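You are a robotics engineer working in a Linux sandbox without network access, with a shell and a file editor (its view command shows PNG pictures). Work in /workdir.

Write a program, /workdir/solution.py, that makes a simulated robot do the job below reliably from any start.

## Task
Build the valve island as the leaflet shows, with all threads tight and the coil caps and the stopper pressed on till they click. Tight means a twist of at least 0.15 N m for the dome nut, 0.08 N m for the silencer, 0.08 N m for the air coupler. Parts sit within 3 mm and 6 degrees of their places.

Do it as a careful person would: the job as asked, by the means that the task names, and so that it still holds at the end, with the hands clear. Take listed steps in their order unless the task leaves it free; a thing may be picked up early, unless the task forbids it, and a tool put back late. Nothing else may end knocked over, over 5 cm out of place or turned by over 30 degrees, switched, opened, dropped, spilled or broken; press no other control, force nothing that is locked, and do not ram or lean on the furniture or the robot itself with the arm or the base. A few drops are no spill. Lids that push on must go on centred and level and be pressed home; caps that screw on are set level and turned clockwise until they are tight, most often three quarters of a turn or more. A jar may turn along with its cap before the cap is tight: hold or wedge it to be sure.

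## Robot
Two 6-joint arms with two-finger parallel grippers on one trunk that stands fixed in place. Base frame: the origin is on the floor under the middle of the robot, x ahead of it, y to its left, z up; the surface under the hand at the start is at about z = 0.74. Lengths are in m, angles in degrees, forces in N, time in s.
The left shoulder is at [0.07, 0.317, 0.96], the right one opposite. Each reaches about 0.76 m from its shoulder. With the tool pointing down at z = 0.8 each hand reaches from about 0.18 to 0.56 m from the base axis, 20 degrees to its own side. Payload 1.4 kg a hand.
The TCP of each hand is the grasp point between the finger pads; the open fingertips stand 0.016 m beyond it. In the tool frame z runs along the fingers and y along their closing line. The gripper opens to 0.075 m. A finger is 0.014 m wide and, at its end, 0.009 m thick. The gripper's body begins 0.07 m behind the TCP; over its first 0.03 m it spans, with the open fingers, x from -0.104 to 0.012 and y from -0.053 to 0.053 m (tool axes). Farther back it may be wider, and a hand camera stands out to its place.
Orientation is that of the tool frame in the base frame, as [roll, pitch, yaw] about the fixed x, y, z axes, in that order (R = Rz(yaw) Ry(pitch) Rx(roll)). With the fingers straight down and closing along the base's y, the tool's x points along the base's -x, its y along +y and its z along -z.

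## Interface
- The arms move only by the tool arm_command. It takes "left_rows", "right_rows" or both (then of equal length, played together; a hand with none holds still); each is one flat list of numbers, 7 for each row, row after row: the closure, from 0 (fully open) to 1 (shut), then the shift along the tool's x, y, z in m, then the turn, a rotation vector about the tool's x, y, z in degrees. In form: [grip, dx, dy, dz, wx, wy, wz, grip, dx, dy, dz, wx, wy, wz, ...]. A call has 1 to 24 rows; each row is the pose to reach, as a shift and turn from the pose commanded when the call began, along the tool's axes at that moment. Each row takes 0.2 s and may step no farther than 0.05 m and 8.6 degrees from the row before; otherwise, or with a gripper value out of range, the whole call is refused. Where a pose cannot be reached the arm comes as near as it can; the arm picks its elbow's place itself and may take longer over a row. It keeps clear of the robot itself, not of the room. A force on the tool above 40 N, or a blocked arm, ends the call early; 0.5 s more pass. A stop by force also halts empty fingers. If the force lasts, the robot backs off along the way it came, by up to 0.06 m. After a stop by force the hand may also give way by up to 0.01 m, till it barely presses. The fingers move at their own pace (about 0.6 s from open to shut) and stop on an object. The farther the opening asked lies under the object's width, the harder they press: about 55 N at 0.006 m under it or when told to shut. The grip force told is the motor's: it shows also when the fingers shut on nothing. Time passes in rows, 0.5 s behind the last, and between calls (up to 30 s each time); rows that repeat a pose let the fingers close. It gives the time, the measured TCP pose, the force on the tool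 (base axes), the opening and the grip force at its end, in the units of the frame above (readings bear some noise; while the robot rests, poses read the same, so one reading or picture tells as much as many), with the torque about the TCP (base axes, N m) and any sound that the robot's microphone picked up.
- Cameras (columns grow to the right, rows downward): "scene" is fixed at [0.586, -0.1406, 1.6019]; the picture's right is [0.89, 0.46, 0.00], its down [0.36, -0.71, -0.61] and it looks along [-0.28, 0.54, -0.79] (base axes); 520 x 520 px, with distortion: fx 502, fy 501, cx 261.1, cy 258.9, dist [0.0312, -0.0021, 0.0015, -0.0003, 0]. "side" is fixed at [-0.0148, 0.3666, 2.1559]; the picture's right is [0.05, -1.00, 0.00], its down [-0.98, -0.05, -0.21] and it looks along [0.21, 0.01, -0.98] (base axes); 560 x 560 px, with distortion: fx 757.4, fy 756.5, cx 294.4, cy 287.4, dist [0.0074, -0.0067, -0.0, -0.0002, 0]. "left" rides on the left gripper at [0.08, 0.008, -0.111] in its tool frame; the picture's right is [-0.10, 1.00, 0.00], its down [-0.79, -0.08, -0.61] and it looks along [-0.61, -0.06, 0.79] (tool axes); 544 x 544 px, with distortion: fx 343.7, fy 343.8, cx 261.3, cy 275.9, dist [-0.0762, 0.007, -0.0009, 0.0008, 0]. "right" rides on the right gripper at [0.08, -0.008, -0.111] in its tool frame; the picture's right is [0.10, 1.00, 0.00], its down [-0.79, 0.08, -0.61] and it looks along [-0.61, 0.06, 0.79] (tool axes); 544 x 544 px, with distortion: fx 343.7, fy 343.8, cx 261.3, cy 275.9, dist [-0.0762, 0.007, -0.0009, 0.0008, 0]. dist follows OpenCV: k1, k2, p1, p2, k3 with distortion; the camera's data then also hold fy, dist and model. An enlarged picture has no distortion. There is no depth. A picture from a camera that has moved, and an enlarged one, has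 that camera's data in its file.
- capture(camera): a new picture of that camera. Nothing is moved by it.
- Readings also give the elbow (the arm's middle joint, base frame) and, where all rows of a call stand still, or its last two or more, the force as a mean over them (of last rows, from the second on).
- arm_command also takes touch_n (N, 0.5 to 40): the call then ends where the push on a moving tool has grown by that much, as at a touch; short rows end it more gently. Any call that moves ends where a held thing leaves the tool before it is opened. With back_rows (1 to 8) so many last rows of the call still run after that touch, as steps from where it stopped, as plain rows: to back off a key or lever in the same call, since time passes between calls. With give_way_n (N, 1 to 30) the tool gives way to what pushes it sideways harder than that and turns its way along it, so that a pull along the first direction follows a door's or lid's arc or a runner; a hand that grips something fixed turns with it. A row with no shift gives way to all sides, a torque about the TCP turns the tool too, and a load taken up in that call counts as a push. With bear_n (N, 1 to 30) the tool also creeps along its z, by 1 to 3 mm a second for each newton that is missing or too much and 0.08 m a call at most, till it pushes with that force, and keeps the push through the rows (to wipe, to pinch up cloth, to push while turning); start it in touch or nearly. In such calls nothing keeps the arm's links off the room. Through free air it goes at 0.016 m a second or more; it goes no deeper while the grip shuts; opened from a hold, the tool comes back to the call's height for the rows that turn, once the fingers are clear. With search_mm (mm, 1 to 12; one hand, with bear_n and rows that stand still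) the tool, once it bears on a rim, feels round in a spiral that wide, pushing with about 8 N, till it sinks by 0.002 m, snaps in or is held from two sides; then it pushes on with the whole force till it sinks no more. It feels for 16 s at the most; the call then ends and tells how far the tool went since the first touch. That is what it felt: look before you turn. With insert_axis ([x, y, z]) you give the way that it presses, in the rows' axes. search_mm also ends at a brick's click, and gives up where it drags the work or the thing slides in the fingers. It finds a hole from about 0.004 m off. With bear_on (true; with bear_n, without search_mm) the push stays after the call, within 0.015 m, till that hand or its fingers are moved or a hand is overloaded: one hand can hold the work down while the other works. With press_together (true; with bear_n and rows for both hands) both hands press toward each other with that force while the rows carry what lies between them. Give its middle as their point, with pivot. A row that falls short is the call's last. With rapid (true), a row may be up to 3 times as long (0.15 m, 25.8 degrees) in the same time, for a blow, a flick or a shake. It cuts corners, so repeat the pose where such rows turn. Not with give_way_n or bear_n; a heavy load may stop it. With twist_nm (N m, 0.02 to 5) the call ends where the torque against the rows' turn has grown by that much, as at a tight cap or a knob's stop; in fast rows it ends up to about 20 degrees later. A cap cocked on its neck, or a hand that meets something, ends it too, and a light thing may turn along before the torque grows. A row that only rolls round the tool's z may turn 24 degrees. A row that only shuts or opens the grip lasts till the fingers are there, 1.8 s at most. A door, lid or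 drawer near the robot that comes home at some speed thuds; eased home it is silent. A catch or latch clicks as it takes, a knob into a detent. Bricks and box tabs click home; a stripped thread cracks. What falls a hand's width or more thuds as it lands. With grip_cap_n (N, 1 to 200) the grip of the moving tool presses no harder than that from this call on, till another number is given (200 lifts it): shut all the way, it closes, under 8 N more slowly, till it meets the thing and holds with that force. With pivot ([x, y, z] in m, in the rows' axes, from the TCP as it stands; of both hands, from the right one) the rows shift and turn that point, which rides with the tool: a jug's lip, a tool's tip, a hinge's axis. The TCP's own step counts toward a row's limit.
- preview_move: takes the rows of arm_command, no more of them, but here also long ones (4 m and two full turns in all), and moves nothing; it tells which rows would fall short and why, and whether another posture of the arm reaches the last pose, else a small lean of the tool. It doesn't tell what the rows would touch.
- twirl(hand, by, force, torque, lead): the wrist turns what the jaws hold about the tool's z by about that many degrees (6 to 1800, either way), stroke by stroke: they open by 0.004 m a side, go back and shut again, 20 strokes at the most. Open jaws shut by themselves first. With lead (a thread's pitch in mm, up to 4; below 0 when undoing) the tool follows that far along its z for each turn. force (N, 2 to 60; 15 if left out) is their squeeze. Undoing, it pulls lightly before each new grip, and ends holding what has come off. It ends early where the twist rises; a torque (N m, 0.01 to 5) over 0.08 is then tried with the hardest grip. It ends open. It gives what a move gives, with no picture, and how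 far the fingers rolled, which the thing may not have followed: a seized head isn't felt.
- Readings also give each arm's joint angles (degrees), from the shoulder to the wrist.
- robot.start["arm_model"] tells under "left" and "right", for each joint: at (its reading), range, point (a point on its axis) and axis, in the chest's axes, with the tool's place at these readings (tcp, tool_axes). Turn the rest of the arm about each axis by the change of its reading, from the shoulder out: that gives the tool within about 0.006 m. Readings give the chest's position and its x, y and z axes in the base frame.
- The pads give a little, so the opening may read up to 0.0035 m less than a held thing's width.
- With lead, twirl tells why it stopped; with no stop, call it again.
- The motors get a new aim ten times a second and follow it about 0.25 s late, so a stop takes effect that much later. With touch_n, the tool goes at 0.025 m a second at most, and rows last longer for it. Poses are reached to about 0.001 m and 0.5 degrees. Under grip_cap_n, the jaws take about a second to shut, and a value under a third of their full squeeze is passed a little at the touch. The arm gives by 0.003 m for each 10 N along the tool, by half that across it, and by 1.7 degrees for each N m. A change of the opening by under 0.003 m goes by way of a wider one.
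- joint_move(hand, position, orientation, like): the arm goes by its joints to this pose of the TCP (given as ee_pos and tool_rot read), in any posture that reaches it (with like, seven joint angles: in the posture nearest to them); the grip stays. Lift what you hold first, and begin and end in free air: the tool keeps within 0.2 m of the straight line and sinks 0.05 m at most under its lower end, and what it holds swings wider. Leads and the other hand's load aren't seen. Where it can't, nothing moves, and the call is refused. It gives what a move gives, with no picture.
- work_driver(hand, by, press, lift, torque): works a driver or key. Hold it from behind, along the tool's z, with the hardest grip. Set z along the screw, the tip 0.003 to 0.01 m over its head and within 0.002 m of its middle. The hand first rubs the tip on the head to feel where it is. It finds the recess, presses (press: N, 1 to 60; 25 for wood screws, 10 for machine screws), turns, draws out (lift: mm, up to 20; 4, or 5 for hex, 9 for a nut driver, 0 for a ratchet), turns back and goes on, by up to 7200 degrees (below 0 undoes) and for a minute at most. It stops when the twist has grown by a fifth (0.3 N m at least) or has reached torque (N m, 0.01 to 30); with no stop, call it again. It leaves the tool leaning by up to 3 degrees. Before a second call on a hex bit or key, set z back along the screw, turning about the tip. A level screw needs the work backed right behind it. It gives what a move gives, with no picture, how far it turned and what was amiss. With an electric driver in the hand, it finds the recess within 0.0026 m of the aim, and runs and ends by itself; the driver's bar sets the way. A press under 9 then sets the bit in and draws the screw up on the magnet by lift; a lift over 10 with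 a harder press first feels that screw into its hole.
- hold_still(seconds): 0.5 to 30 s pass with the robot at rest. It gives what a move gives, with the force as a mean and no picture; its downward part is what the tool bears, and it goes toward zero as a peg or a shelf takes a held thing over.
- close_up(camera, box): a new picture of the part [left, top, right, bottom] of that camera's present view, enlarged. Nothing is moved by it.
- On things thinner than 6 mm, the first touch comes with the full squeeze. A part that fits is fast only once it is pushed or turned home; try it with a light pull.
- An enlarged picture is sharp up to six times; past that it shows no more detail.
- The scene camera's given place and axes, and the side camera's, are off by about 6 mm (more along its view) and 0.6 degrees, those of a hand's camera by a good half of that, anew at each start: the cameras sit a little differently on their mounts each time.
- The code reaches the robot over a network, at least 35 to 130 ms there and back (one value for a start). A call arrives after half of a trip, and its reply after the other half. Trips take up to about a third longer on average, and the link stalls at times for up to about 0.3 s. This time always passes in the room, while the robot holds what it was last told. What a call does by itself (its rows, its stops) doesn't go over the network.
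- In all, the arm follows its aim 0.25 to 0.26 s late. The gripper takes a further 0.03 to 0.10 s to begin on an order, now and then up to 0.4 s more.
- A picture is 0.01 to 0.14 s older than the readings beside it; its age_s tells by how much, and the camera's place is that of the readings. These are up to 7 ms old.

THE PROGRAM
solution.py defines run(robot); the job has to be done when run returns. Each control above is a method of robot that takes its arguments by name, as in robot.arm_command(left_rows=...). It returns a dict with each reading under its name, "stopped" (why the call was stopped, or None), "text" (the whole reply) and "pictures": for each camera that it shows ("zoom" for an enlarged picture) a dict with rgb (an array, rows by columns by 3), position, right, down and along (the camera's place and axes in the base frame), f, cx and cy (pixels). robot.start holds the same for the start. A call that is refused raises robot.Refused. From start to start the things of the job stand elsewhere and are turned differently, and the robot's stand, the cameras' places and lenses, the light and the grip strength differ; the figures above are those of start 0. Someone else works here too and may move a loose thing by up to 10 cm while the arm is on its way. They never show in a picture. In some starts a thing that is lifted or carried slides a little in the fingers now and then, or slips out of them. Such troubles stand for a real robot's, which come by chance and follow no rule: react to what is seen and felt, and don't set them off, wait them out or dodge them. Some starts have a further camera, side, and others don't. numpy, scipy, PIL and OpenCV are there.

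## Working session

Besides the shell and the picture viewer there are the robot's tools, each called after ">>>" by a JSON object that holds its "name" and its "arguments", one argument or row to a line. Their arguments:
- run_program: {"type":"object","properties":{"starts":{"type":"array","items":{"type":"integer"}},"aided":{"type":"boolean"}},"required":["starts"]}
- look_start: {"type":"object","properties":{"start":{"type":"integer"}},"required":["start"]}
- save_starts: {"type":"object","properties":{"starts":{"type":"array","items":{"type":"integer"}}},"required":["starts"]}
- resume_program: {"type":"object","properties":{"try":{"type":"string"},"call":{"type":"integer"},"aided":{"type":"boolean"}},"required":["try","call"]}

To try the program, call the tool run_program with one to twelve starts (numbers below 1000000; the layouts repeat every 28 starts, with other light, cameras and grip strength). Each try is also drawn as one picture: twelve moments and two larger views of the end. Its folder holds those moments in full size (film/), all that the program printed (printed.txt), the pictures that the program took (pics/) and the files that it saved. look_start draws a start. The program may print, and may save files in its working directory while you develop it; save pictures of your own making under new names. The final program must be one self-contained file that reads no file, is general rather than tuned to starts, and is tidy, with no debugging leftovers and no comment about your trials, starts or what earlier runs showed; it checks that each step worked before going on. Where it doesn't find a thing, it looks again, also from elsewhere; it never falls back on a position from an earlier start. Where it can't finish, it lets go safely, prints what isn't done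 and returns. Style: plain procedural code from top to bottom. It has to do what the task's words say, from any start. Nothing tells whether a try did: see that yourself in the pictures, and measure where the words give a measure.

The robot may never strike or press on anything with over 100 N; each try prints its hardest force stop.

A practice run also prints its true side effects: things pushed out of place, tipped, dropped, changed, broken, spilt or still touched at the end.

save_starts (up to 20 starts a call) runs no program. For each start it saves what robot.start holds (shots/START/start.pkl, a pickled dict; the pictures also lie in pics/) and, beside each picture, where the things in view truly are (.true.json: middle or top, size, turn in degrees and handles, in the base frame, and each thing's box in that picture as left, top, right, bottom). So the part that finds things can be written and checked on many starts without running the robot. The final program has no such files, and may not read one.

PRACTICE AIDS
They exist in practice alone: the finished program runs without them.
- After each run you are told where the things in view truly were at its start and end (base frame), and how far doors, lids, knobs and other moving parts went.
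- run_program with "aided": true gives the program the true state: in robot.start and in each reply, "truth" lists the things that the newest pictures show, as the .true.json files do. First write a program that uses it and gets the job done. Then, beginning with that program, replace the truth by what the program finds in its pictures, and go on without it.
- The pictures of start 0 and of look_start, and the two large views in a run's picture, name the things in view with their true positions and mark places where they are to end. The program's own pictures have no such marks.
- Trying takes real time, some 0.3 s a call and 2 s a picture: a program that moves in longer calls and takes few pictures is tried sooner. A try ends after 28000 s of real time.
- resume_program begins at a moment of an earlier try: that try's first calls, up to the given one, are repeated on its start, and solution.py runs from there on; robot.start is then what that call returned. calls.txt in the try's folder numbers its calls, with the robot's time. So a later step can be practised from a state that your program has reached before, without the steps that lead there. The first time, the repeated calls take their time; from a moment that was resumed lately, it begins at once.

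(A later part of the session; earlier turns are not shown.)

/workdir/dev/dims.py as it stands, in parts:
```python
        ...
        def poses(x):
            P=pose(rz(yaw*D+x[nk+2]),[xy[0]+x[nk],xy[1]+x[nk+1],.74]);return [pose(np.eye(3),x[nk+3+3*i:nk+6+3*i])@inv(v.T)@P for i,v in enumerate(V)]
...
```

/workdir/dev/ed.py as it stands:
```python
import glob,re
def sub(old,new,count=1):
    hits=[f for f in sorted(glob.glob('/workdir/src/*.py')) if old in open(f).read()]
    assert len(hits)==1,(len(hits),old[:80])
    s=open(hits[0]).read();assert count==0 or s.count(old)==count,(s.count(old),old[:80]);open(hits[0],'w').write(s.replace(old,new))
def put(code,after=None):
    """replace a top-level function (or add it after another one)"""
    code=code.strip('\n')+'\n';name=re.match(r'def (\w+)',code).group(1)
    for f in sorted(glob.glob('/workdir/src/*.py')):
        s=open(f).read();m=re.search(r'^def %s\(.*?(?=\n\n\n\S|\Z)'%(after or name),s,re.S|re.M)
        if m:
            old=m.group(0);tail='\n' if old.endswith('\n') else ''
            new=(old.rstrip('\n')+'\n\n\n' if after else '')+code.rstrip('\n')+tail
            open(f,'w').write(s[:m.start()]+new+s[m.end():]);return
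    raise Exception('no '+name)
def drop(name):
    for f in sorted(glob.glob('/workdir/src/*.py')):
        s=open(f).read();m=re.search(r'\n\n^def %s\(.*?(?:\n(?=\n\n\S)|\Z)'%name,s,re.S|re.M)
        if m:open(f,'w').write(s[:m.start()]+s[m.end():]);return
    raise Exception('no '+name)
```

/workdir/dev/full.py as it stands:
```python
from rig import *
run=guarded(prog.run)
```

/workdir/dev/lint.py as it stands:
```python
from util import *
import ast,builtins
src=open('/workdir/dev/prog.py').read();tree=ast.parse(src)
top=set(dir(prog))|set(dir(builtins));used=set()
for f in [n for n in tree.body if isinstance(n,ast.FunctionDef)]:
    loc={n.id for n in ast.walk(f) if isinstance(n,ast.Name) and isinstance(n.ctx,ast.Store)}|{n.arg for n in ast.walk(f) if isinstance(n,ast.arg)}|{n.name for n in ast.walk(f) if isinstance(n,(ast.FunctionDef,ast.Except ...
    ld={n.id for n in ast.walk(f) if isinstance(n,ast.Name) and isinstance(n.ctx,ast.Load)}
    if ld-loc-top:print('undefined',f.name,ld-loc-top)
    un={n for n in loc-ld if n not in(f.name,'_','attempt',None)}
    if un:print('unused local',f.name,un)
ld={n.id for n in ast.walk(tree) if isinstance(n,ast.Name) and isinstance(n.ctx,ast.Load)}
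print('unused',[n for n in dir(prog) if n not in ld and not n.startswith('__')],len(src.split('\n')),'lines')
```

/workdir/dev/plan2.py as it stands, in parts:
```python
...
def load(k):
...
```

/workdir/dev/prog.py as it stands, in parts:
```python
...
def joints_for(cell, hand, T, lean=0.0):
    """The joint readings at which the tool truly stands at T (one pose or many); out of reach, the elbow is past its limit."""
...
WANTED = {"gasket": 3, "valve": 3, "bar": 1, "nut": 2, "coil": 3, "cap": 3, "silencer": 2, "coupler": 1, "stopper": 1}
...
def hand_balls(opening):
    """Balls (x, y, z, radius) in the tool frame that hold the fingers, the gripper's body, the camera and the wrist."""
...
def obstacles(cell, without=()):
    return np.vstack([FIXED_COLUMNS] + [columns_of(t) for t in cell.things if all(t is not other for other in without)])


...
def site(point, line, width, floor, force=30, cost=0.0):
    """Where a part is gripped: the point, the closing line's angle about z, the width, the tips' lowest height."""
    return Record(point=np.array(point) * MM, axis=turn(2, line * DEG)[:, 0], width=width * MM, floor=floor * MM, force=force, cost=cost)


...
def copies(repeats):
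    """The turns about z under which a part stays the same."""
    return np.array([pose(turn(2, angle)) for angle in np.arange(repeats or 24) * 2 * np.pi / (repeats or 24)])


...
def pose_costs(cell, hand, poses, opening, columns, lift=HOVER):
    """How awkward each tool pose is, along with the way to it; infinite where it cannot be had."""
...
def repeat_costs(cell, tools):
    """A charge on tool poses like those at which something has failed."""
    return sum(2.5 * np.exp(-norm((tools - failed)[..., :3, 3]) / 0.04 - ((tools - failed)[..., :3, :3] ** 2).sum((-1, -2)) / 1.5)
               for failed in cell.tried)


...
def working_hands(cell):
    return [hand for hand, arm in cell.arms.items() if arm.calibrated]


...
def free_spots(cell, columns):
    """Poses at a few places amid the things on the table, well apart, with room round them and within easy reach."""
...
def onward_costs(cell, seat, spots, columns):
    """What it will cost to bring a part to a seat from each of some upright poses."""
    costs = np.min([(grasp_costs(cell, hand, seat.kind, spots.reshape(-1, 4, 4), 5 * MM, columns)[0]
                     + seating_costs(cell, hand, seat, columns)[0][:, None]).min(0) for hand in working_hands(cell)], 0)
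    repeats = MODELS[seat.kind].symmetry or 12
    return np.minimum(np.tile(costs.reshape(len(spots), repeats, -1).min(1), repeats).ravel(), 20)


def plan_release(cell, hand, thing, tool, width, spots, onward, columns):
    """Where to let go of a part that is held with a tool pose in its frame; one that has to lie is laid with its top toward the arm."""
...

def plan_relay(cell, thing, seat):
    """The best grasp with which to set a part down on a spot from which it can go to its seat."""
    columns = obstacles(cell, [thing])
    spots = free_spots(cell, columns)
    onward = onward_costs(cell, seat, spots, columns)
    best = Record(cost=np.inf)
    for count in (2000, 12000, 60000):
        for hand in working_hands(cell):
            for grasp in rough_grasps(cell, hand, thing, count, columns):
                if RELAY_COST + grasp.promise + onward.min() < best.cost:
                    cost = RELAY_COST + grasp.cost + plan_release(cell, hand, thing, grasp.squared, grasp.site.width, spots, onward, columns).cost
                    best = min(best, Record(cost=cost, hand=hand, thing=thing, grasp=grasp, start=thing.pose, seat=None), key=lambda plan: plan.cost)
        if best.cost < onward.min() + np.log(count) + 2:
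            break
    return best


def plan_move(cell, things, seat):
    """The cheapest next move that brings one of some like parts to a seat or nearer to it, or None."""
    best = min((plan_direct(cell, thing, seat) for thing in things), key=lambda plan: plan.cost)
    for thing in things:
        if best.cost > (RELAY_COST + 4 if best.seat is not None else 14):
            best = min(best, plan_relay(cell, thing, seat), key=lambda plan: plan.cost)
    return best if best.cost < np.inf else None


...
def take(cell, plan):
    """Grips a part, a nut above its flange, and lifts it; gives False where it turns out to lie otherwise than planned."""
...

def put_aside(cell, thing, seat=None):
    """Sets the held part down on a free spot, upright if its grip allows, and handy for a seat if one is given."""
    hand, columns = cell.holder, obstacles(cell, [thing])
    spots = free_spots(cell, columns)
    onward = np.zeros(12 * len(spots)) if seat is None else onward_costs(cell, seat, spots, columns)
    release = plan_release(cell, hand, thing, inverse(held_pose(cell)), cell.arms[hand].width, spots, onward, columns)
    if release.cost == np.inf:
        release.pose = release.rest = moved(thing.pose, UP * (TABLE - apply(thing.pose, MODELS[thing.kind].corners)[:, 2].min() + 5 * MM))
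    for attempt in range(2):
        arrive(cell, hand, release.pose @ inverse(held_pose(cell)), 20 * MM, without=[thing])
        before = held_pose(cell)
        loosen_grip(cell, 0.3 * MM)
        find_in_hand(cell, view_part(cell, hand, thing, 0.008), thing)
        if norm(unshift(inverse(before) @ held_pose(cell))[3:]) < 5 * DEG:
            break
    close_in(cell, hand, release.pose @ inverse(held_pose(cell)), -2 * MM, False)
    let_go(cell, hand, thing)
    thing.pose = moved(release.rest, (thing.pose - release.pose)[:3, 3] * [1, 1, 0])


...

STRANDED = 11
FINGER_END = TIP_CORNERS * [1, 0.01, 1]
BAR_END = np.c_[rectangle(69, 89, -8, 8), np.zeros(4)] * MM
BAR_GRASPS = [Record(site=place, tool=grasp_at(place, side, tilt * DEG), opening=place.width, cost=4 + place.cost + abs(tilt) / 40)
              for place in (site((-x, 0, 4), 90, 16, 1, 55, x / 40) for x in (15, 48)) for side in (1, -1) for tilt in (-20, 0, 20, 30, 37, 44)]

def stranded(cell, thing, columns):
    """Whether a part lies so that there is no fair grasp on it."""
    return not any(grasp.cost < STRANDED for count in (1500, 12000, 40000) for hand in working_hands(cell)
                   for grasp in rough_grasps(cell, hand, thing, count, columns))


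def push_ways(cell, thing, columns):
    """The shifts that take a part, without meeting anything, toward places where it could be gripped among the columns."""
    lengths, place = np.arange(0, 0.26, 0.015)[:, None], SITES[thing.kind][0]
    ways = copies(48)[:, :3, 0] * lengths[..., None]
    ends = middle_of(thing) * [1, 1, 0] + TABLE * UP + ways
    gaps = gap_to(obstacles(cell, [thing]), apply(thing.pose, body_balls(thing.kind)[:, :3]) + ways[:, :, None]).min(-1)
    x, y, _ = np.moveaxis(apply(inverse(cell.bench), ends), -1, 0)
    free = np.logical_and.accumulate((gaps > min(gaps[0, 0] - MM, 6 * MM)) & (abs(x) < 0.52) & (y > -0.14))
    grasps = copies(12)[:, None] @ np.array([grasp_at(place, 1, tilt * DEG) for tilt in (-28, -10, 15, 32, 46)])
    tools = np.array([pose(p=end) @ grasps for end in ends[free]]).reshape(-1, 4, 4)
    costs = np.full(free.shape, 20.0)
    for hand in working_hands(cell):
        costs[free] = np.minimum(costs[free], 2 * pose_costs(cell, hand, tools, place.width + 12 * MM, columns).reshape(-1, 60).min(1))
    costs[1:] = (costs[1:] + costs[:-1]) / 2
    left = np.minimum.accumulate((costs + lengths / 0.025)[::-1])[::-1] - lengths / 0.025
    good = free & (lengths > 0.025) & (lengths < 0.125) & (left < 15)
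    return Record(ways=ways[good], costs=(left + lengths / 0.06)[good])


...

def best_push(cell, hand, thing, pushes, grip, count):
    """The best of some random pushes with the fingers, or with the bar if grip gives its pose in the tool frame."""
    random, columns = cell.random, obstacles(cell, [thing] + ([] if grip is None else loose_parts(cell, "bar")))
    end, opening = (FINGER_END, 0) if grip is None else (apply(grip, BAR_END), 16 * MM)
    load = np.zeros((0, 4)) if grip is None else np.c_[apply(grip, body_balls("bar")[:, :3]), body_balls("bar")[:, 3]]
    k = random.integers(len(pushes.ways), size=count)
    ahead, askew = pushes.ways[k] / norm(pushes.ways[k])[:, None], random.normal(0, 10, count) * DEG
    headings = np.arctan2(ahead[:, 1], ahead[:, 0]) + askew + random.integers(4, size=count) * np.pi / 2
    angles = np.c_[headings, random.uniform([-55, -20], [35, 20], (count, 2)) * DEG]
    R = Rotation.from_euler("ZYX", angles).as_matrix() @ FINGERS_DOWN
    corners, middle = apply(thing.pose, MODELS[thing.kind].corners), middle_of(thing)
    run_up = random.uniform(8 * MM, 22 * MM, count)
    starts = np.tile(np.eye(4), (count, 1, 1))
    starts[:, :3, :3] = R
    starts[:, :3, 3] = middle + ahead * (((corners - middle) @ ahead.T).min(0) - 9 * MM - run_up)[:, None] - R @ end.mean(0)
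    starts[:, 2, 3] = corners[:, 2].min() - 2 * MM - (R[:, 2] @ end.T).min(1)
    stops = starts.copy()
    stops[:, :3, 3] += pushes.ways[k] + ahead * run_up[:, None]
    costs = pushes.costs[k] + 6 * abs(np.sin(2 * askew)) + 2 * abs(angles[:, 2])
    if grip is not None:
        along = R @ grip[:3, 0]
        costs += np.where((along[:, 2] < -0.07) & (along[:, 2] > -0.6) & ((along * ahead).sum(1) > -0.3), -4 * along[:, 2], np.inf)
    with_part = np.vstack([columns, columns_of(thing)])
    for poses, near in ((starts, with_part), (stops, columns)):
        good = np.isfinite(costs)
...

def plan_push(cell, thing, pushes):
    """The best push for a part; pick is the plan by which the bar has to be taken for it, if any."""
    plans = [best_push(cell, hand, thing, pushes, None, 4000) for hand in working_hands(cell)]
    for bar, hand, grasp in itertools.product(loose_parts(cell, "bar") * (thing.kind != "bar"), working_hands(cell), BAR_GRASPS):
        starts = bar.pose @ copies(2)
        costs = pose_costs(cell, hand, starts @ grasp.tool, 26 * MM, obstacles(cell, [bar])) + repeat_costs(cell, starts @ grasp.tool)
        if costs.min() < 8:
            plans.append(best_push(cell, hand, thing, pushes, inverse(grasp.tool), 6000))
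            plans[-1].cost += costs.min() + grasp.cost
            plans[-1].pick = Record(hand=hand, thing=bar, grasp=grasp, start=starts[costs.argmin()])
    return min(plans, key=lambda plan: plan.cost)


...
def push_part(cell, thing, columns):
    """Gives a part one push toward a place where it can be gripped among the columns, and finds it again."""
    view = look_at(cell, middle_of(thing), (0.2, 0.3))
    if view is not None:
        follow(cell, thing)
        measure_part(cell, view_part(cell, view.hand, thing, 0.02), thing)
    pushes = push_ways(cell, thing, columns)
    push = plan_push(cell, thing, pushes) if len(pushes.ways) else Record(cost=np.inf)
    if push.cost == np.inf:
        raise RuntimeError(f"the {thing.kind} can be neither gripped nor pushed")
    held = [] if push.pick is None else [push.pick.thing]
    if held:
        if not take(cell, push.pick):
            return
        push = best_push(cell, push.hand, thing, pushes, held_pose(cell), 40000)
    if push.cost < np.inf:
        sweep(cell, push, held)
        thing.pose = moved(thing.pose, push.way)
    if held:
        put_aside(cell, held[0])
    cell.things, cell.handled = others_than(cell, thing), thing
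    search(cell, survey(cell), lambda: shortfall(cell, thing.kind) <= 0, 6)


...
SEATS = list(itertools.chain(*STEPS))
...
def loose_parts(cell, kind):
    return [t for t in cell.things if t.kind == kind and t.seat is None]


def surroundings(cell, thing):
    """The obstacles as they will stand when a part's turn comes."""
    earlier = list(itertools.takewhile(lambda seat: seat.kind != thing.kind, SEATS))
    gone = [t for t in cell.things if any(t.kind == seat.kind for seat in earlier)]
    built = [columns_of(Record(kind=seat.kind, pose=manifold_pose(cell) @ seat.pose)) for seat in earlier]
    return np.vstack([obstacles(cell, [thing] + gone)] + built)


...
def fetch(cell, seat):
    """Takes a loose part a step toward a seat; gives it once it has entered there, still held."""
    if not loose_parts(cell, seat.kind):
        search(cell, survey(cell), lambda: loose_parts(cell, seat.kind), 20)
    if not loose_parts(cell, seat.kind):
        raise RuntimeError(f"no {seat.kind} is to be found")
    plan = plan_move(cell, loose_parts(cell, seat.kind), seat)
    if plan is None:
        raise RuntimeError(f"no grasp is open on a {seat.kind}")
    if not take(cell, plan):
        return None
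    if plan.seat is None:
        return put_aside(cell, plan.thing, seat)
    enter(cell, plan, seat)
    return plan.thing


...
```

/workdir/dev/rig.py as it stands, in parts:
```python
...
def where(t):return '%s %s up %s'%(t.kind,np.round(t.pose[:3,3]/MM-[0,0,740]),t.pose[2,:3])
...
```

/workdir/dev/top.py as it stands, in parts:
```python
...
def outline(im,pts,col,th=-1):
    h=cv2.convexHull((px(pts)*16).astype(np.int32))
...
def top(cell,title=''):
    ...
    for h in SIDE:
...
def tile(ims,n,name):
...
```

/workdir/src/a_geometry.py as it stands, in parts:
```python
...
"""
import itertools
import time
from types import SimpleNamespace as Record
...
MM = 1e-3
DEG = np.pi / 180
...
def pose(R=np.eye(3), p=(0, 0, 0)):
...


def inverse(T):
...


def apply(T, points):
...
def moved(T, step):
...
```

View /workdir/dev/top.png

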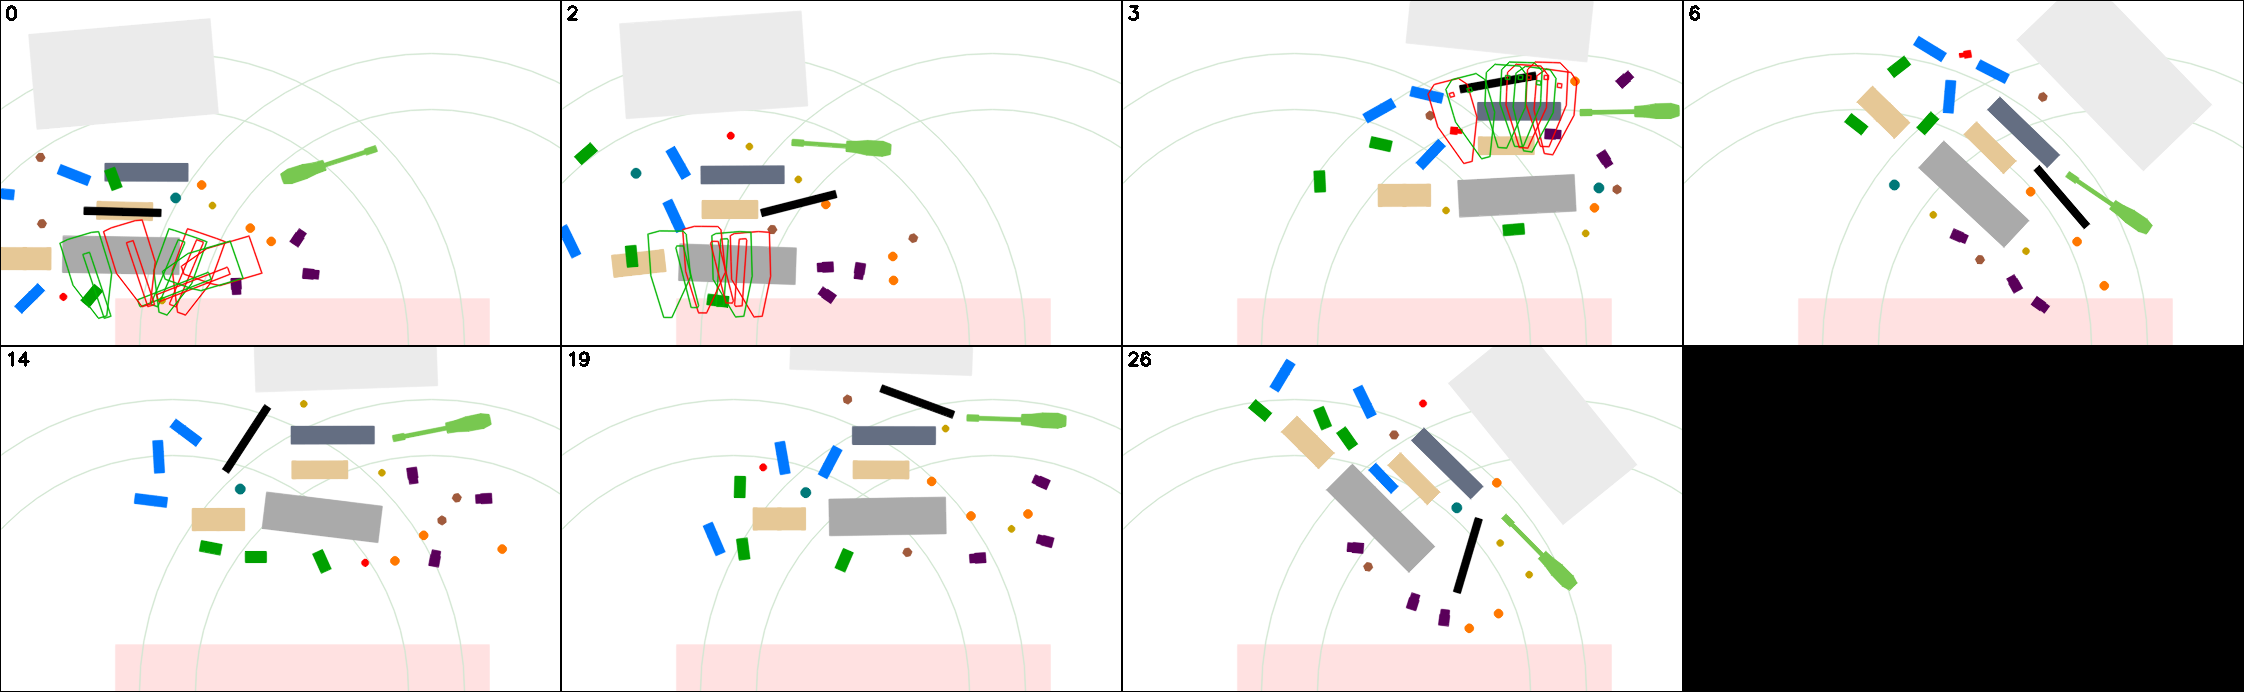

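```bash
cd /workdir; head -20 src/a_geometry.py; cat > dev/e.py <<'E'
from ed import *
sub('for x in (15, 48)) for side in (1, -1) for tilt in (-20, 0, 20, 30, 37, 44)]','for x in (20, 45, 68)) for side in (1, -1) for tilt in (-20, 0, 20, 35, 46)]')
sub('''    left = np.minimum.accumulate((costs + lengths / 0.025)[::-1])[::-1] - lengths / 0.025
    good = free & (lengths > 0.025) & (lengths < 0.125) & (left < 15)
''','''    left = np.minimum.accumulate((np.where(costs < 12, costs, np.inf) + lengths / 0.01)[::-1])[::-1] - lengths / 0.01
    good = free & (lengths > 0.025) & (lengths < 0.125) & (left < np.inf)
''')
sub('''    starts[:, 2, 3] = corners[:, 2].min() - 2 * MM - (R[:, 2] @ end.T).min(1)
''','''    starts[:, 2, 3] = corners[:, 2].min() + min(np.ptp(corners[:, 2]) / 3, 4 * MM) - 2.5 * MM - (R[:, 2] @ end.T).min(1)
''')
put('''def plan_push(cell, thing, pushes):
    """The best push for a part; pick is the plan by which the bar has to be taken for it, if any."""
    plans = [best_push(cell, hand, thing, pushes, None, 4000) for hand in working_hands(cell)]
    for bar, hand, grasp in itertools.product(loose_parts(cell, "bar"), working_hands(cell), BAR_GRASPS):
        starts = bar.pose @ copies(2)
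        costs = picking_costs(cell, hand, grasp, starts, obstacles(cell, [bar]))
        push = best_push(cell, hand, thing, pushes, inverse(grasp.tool), 15000)
        push.cost += grasp.cost + min(costs.min(), FAIR_PICK)
        push.pick = Record(cost=costs.min(), hand=hand, thing=bar, grasp=grasp, start=starts[costs.argmin()])
        plans.append(push)
    return min(plans, key=lambda plan: plan.cost)
''')
put('''def picking_costs(cell, hand, grasp, poses, columns):
    """What a grasp costs on the bar at each of some poses."""
    tools = poses.reshape(-1, 4, 4) @ grasp.tool
    return np.minimum(pose_costs(cell, hand, tools, grasp.opening + 10 * MM, columns) + repeat_costs(cell, tools), 30)
''','best_push')
sub('STRANDED = 11\n','STRANDED = 11\nFAIR_PICK = 6\n')
put('''def take_bar(cell, pick):
    """Takes the bar as planned for a push, and tells whether it did; one that lies badly for that is only laid better."""
    if pick.cost < FAIR_PICK:
        return take(cell, pick)
    onward = functools.partial(picking_costs, cell, pick.hand, pick.grasp)
    plan = plan_relay(cell, pick.thing, onward)
    if plan.cost == np.inf:
        raise RuntimeError("no grasp is open on the bar")
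    if take(cell, plan):
        put_aside(cell, pick.thing, onward)
    return False
''','plan_push')
sub('        if not take(cell, push.pick):\n','        if not take_bar(cell, push.pick):\n')
sub('''def plan_relay(cell, thing, seat):
    """The best grasp with which to set a part down on a spot from which it can go to its seat."""
''','''def plan_relay(cell, thing, later_costs):
    """The best grasp with which to set a part down on a spot that later_costs(spots, columns) favours."""
''')
sub('''    onward = onward_costs(cell, seat, spots, columns)
    best =''','''    onward = later_costs(spots, columns)
    best =''')
sub('plan_relay(cell, thing, seat), key','plan_relay(cell, thing, functools.partial(onward_costs, cell, seat)), key')
sub('''def put_aside(cell, thing, seat=None):
    """Sets the held part down on a free spot, upright if its grip allows, and handy for a seat if one is given."""''','''def put_aside(cell, thing, later_costs=None):
    """Sets the held part down, upright if its grip allows, on a free spot that later_costs(spots, columns) favours."""''')
sub('np.zeros(12 * len(spots)) if seat is None else onward_costs(cell, seat, spots, columns)','later_costs(spots, columns) if later_costs else np.zeros(12 * len(spots))')
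sub('return put_aside(cell, plan.thing, seat)','return put_aside(cell, plan.thing, functools.partial(onward_costs, cell, seat))')
sub('import itertools\n','import functools\nimport itertools\n')
E
cd dev; python e.py; python lint.py; cd ..
cat > dev/t.py <<'E'
from top import *
def job(k):
    cell=load(k);t0=time.time();s='%d'%k;n=0;ims=[]
    for phase in (0,1):
     if phase:
      for seat in SEATS[:6]:
        t=loose_parts(cell,seat.kind)[0];t.seat=seat.pose;t.pose=cell.things[0].pose@seat.pose
     im=top(cell,'%d/%d'%(k,phase));n=0
     for t in [t for t in cell.things if t.kind in WANTED and t.kind!='bar' and t.seat is None]:
      for i in range(6):
        cols=surroundings(cell,t)
        if not stranded(cell,t,cols):break
        n+=1
        s+='\n  %d %s %s'%(phase,t.kind,np.round(t.pose[:2,3],3))
        W=push_ways(cell,t,cols)
        P=plan_push(cell,t,W) if len(W.ways) else None
        if P is None or P.cost==np.inf:s+=' none (%d ways)'%len(W.ways);break
        q=joints_for(cell,P.hand,P.start)
        s+=' %s cost %.1f way %s tilt %.0f q %s %s'%(P.hand,P.cost,np.round(P.way[:2]/MM),np.arccos(-P.start[2,2])/DEG,np.round(q/DEG).astype(int),'fingers' if P.pick is None else 'bar x%.0f slope %.0f pick %.1f'%(P.pick.grasp.site.point[0]/MM,-np.arcsin((P.start@inverse(P.pick.grasp.tool))[2,0])/DEG,P.pick.cost))
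        if P.pick is not None and P.pick.cost>=FAIR_PICK:
            b=P.pick.thing;f=functools.partial(picking_costs,cell,P.hand,P.pick.grasp);p=plan_relay(cell,b,f)
            c2=obstacles(cell,[b]);sp=free_spots(cell,c2);r=plan_release(cell,p.hand,b,p.grasp.squared,p.grasp.site.width,sp,f(sp,c2),c2);b.pose=r.rest
            s+=' relay %.1f -> pick %.1f'%(p.cost,f(b.pose@copies(2),c2).min());continue
        for T,c in((P.start,(0,0,255)),(P.stop,(0,180,0))):
            outline(im,apply(T,P.load[:,:3] if len(P.load) else FINGER_END),c,1);outline(im,apply(T,hand_balls(0.016)[:,:3]),c,1)
        t.pose=moved(t.pose,P.way)
        if P.pick is not None:
            b=P.pick.thing;c2=obstacles(cell,[b]);sp=free_spots(cell,c2);r=plan_release(cell,P.hand,b,P.pick.grasp.tool,.016,sp,np.zeros(12*len(sp)),c2)
            s+=' release %.1f'%r.cost
            if r.cost<np.inf:b.pose=r.rest
     if n:ims.append(im)
    print(s+' %.0fs'%(time.time()-t0),flush=True)
    return ims
from multiprocessing import Pool
R=Pool(2).map(job,[int(a) for a in sys.argv[1:]] or range(28),1)
tile(sum(R,[]),4,'/workdir/dev/top.png')
E
time OMP_NUM_THREADS=1 python dev/t.py 0 2 6 14 26
```

```text
"""Builds the valve island with two soft arms, guided by the cameras on the hands.

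The program calibrates each arm against the manifold, finds the parts by matching
solid models to its pictures, plans grasps that suit both the pick and the fit,
and checks each part on the manifold before it goes on to the next.
"""
import itertools
import time
from types import SimpleNamespace as Record

import cv2
import numpy as np
from scipy.spatial import ConvexHull
from scipy.spatial.transform import Rotation

MM = 1e-3
DEG = np.pi / 180
TABLE = 0.74
UP = np.array([0.0, 0.0, 1.0])

unused ['push_part', 'run', 'stranded', 'surroundings'] 2999 lines
0
  0 nut [0.17 0.33] left cost 18.7 way [  31. -116.] tilt 13 q [ 24  -2 138  33  -7 -15] bar x-68 slope 32 pick 3.2 release 1.2 30s
2
  0 gasket [0.16 0.34] left cost 23.7 way [-16. 119.] tilt 16 q [ -2  -8 143  29   1   5] bar x-68 slope 36 pick 30.0 relay 6.3 -> pick 0.9
  0 gasket [0.16 0.34] left cost 18.3 way [-16. 119.] tilt 24 q [-17   1 141  34  24  30] bar x-45 slope 34 pick 0.4 release 1.2 47s
6
  0 stopper [0.73 0.06] none (31 ways)
  0 coil [ 0.16 -0.12] right cost 20.6 way [26. 15.] tilt 22 q [  2  26 135  42   1 -52] bar x-68 slope 5 pick 30.0 relay 6.4 -> pick 0.7
  0 coil [ 0.16 -0.12] right cost 15.1 way [ 40. -97.] tilt 15 q [ 37  20 125  28  14 -24] bar x-45 slope 19 pick 0.8 release 0.5
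  1 stopper [0.73 0.06] left cost 19.4 way [-71. -55.] tilt 41 q [-11  68  53  20 -16 -32] bar x-45 slope 5 pick 30.0 relay 34.3 -> pick 4.0
  1 stopper [0.73 0.06] left cost 16.3 way [-97. -40.] tilt 41 q [ -9  66  56  22 -19 -48] bar x-68 slope 8 pick 3.1 release 2.0 91s
26
  0 stopper [0.73 0.  ] right cost 32.9 way [-15.  26.] tilt 39 q [13 65 56 26 21 12] bar x-68 slope 8 pick 30.0 relay 8.3 -> pick 0.1
  0 stopper [0.73 0.  ] right cost 27.0 way [-30.  52.] tilt 30 q [21 67 44 39  1  6] bar x-68 slope 16 pick 0.1 release 1.3 18s
14
  0 nut [ 0.73 -0.  ] left cost 31.2 way [ -6. -45.] tilt 31 q [-20  61  54  34  -7  14] bar x-68 slope 17 pick 0.6 release 1.1
  0 nut [ 0.72 -0.05] right cost 29.0 way [  -0. -120.] tilt 28 q [ 22  63  49  40   5 -17] bar x-68 slope 20 pick 30.0 relay 35.5 -> pick 30.0
  0 nut [ 0.72 -0.05] right cost 27.9 way [ -14. -104.] tilt 30 q [ 22  63  48  40   7 -23] bar x-68 slope 20 pick 30.0 relay 35.9 -> pick 30.0
  0 nut [ 0.72 -0.05] right cost 29.9 way [  -0. -120.] tilt 30 q [ 22  60  56  34   5 -19] bar x-68 slope 18 pick 30.0 relay 35.7 -> pick 30.0
  0 nut [ 0.72 -0.05] right cost 28.7 way [  -0. -120.] tilt 29 q [ 23  62  50  39   4 -23] bar x-68 slope 20 pick 30.0 relay 35.6 -> pick 30.0
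  0 nut [ 0.72 -0.05] right cost 29.5 way [  -0. -120.] tilt 29 q [ 24  62  51  38   3 -28] bar x-68 slope 20 pick 30.0 relay 35.6 -> pick 30.0
  1 nut [ 0.72 -0.05] right cost 29.5 way [  -0. -105.] tilt 29 q [ 22  64  46  42   8 -22] bar x-68 slope 21 pick 30.0 relay 35.6 -> pick 30.0
  1 nut [ 0.72 -0.05] right cost 31.8 way [  -0. -120.] tilt 31 q [ 24  68  43  38   1 -29] bar x-45 slope 18 pick 30.0 relay 35.1 -> pick 30.0
  1 nut [ 0.72 -0.05] right cost 29.4 way [-12. -89.] tilt 29 q [ 25  64  48  39   0 -33] bar x-68 slope 20 pick 30.0 relay 35.0 -> pick 30.0
  1 nut [ 0.72 -0.05] right cost 28.1 way [  -0. -120.] tilt 29 q [ 21  63  50  40   9 -20] bar x-68 slope 20 pick 30.0 relay 34.5 -> pick 30.0
  1 nut [ 0.72 -0.05] right cost 29.7 way [ -16. -119.] tilt 28 q [ 25  70  34  49   1 -39] bar x-68 slope 23 pick 30.0 relay 34.5 -> pick 30.0
  1 nut [ 0.72 -0.05] right cost 32.1 way [ -4. -30.] tilt 31 q [ 23  61  53  35   6 -28] bar x-68 slope 20 pick 30.0 relay 34.5 -> pick 30.0 134s
real	3m2.465s
user	5m16.832s
sys	0m2.432s
```

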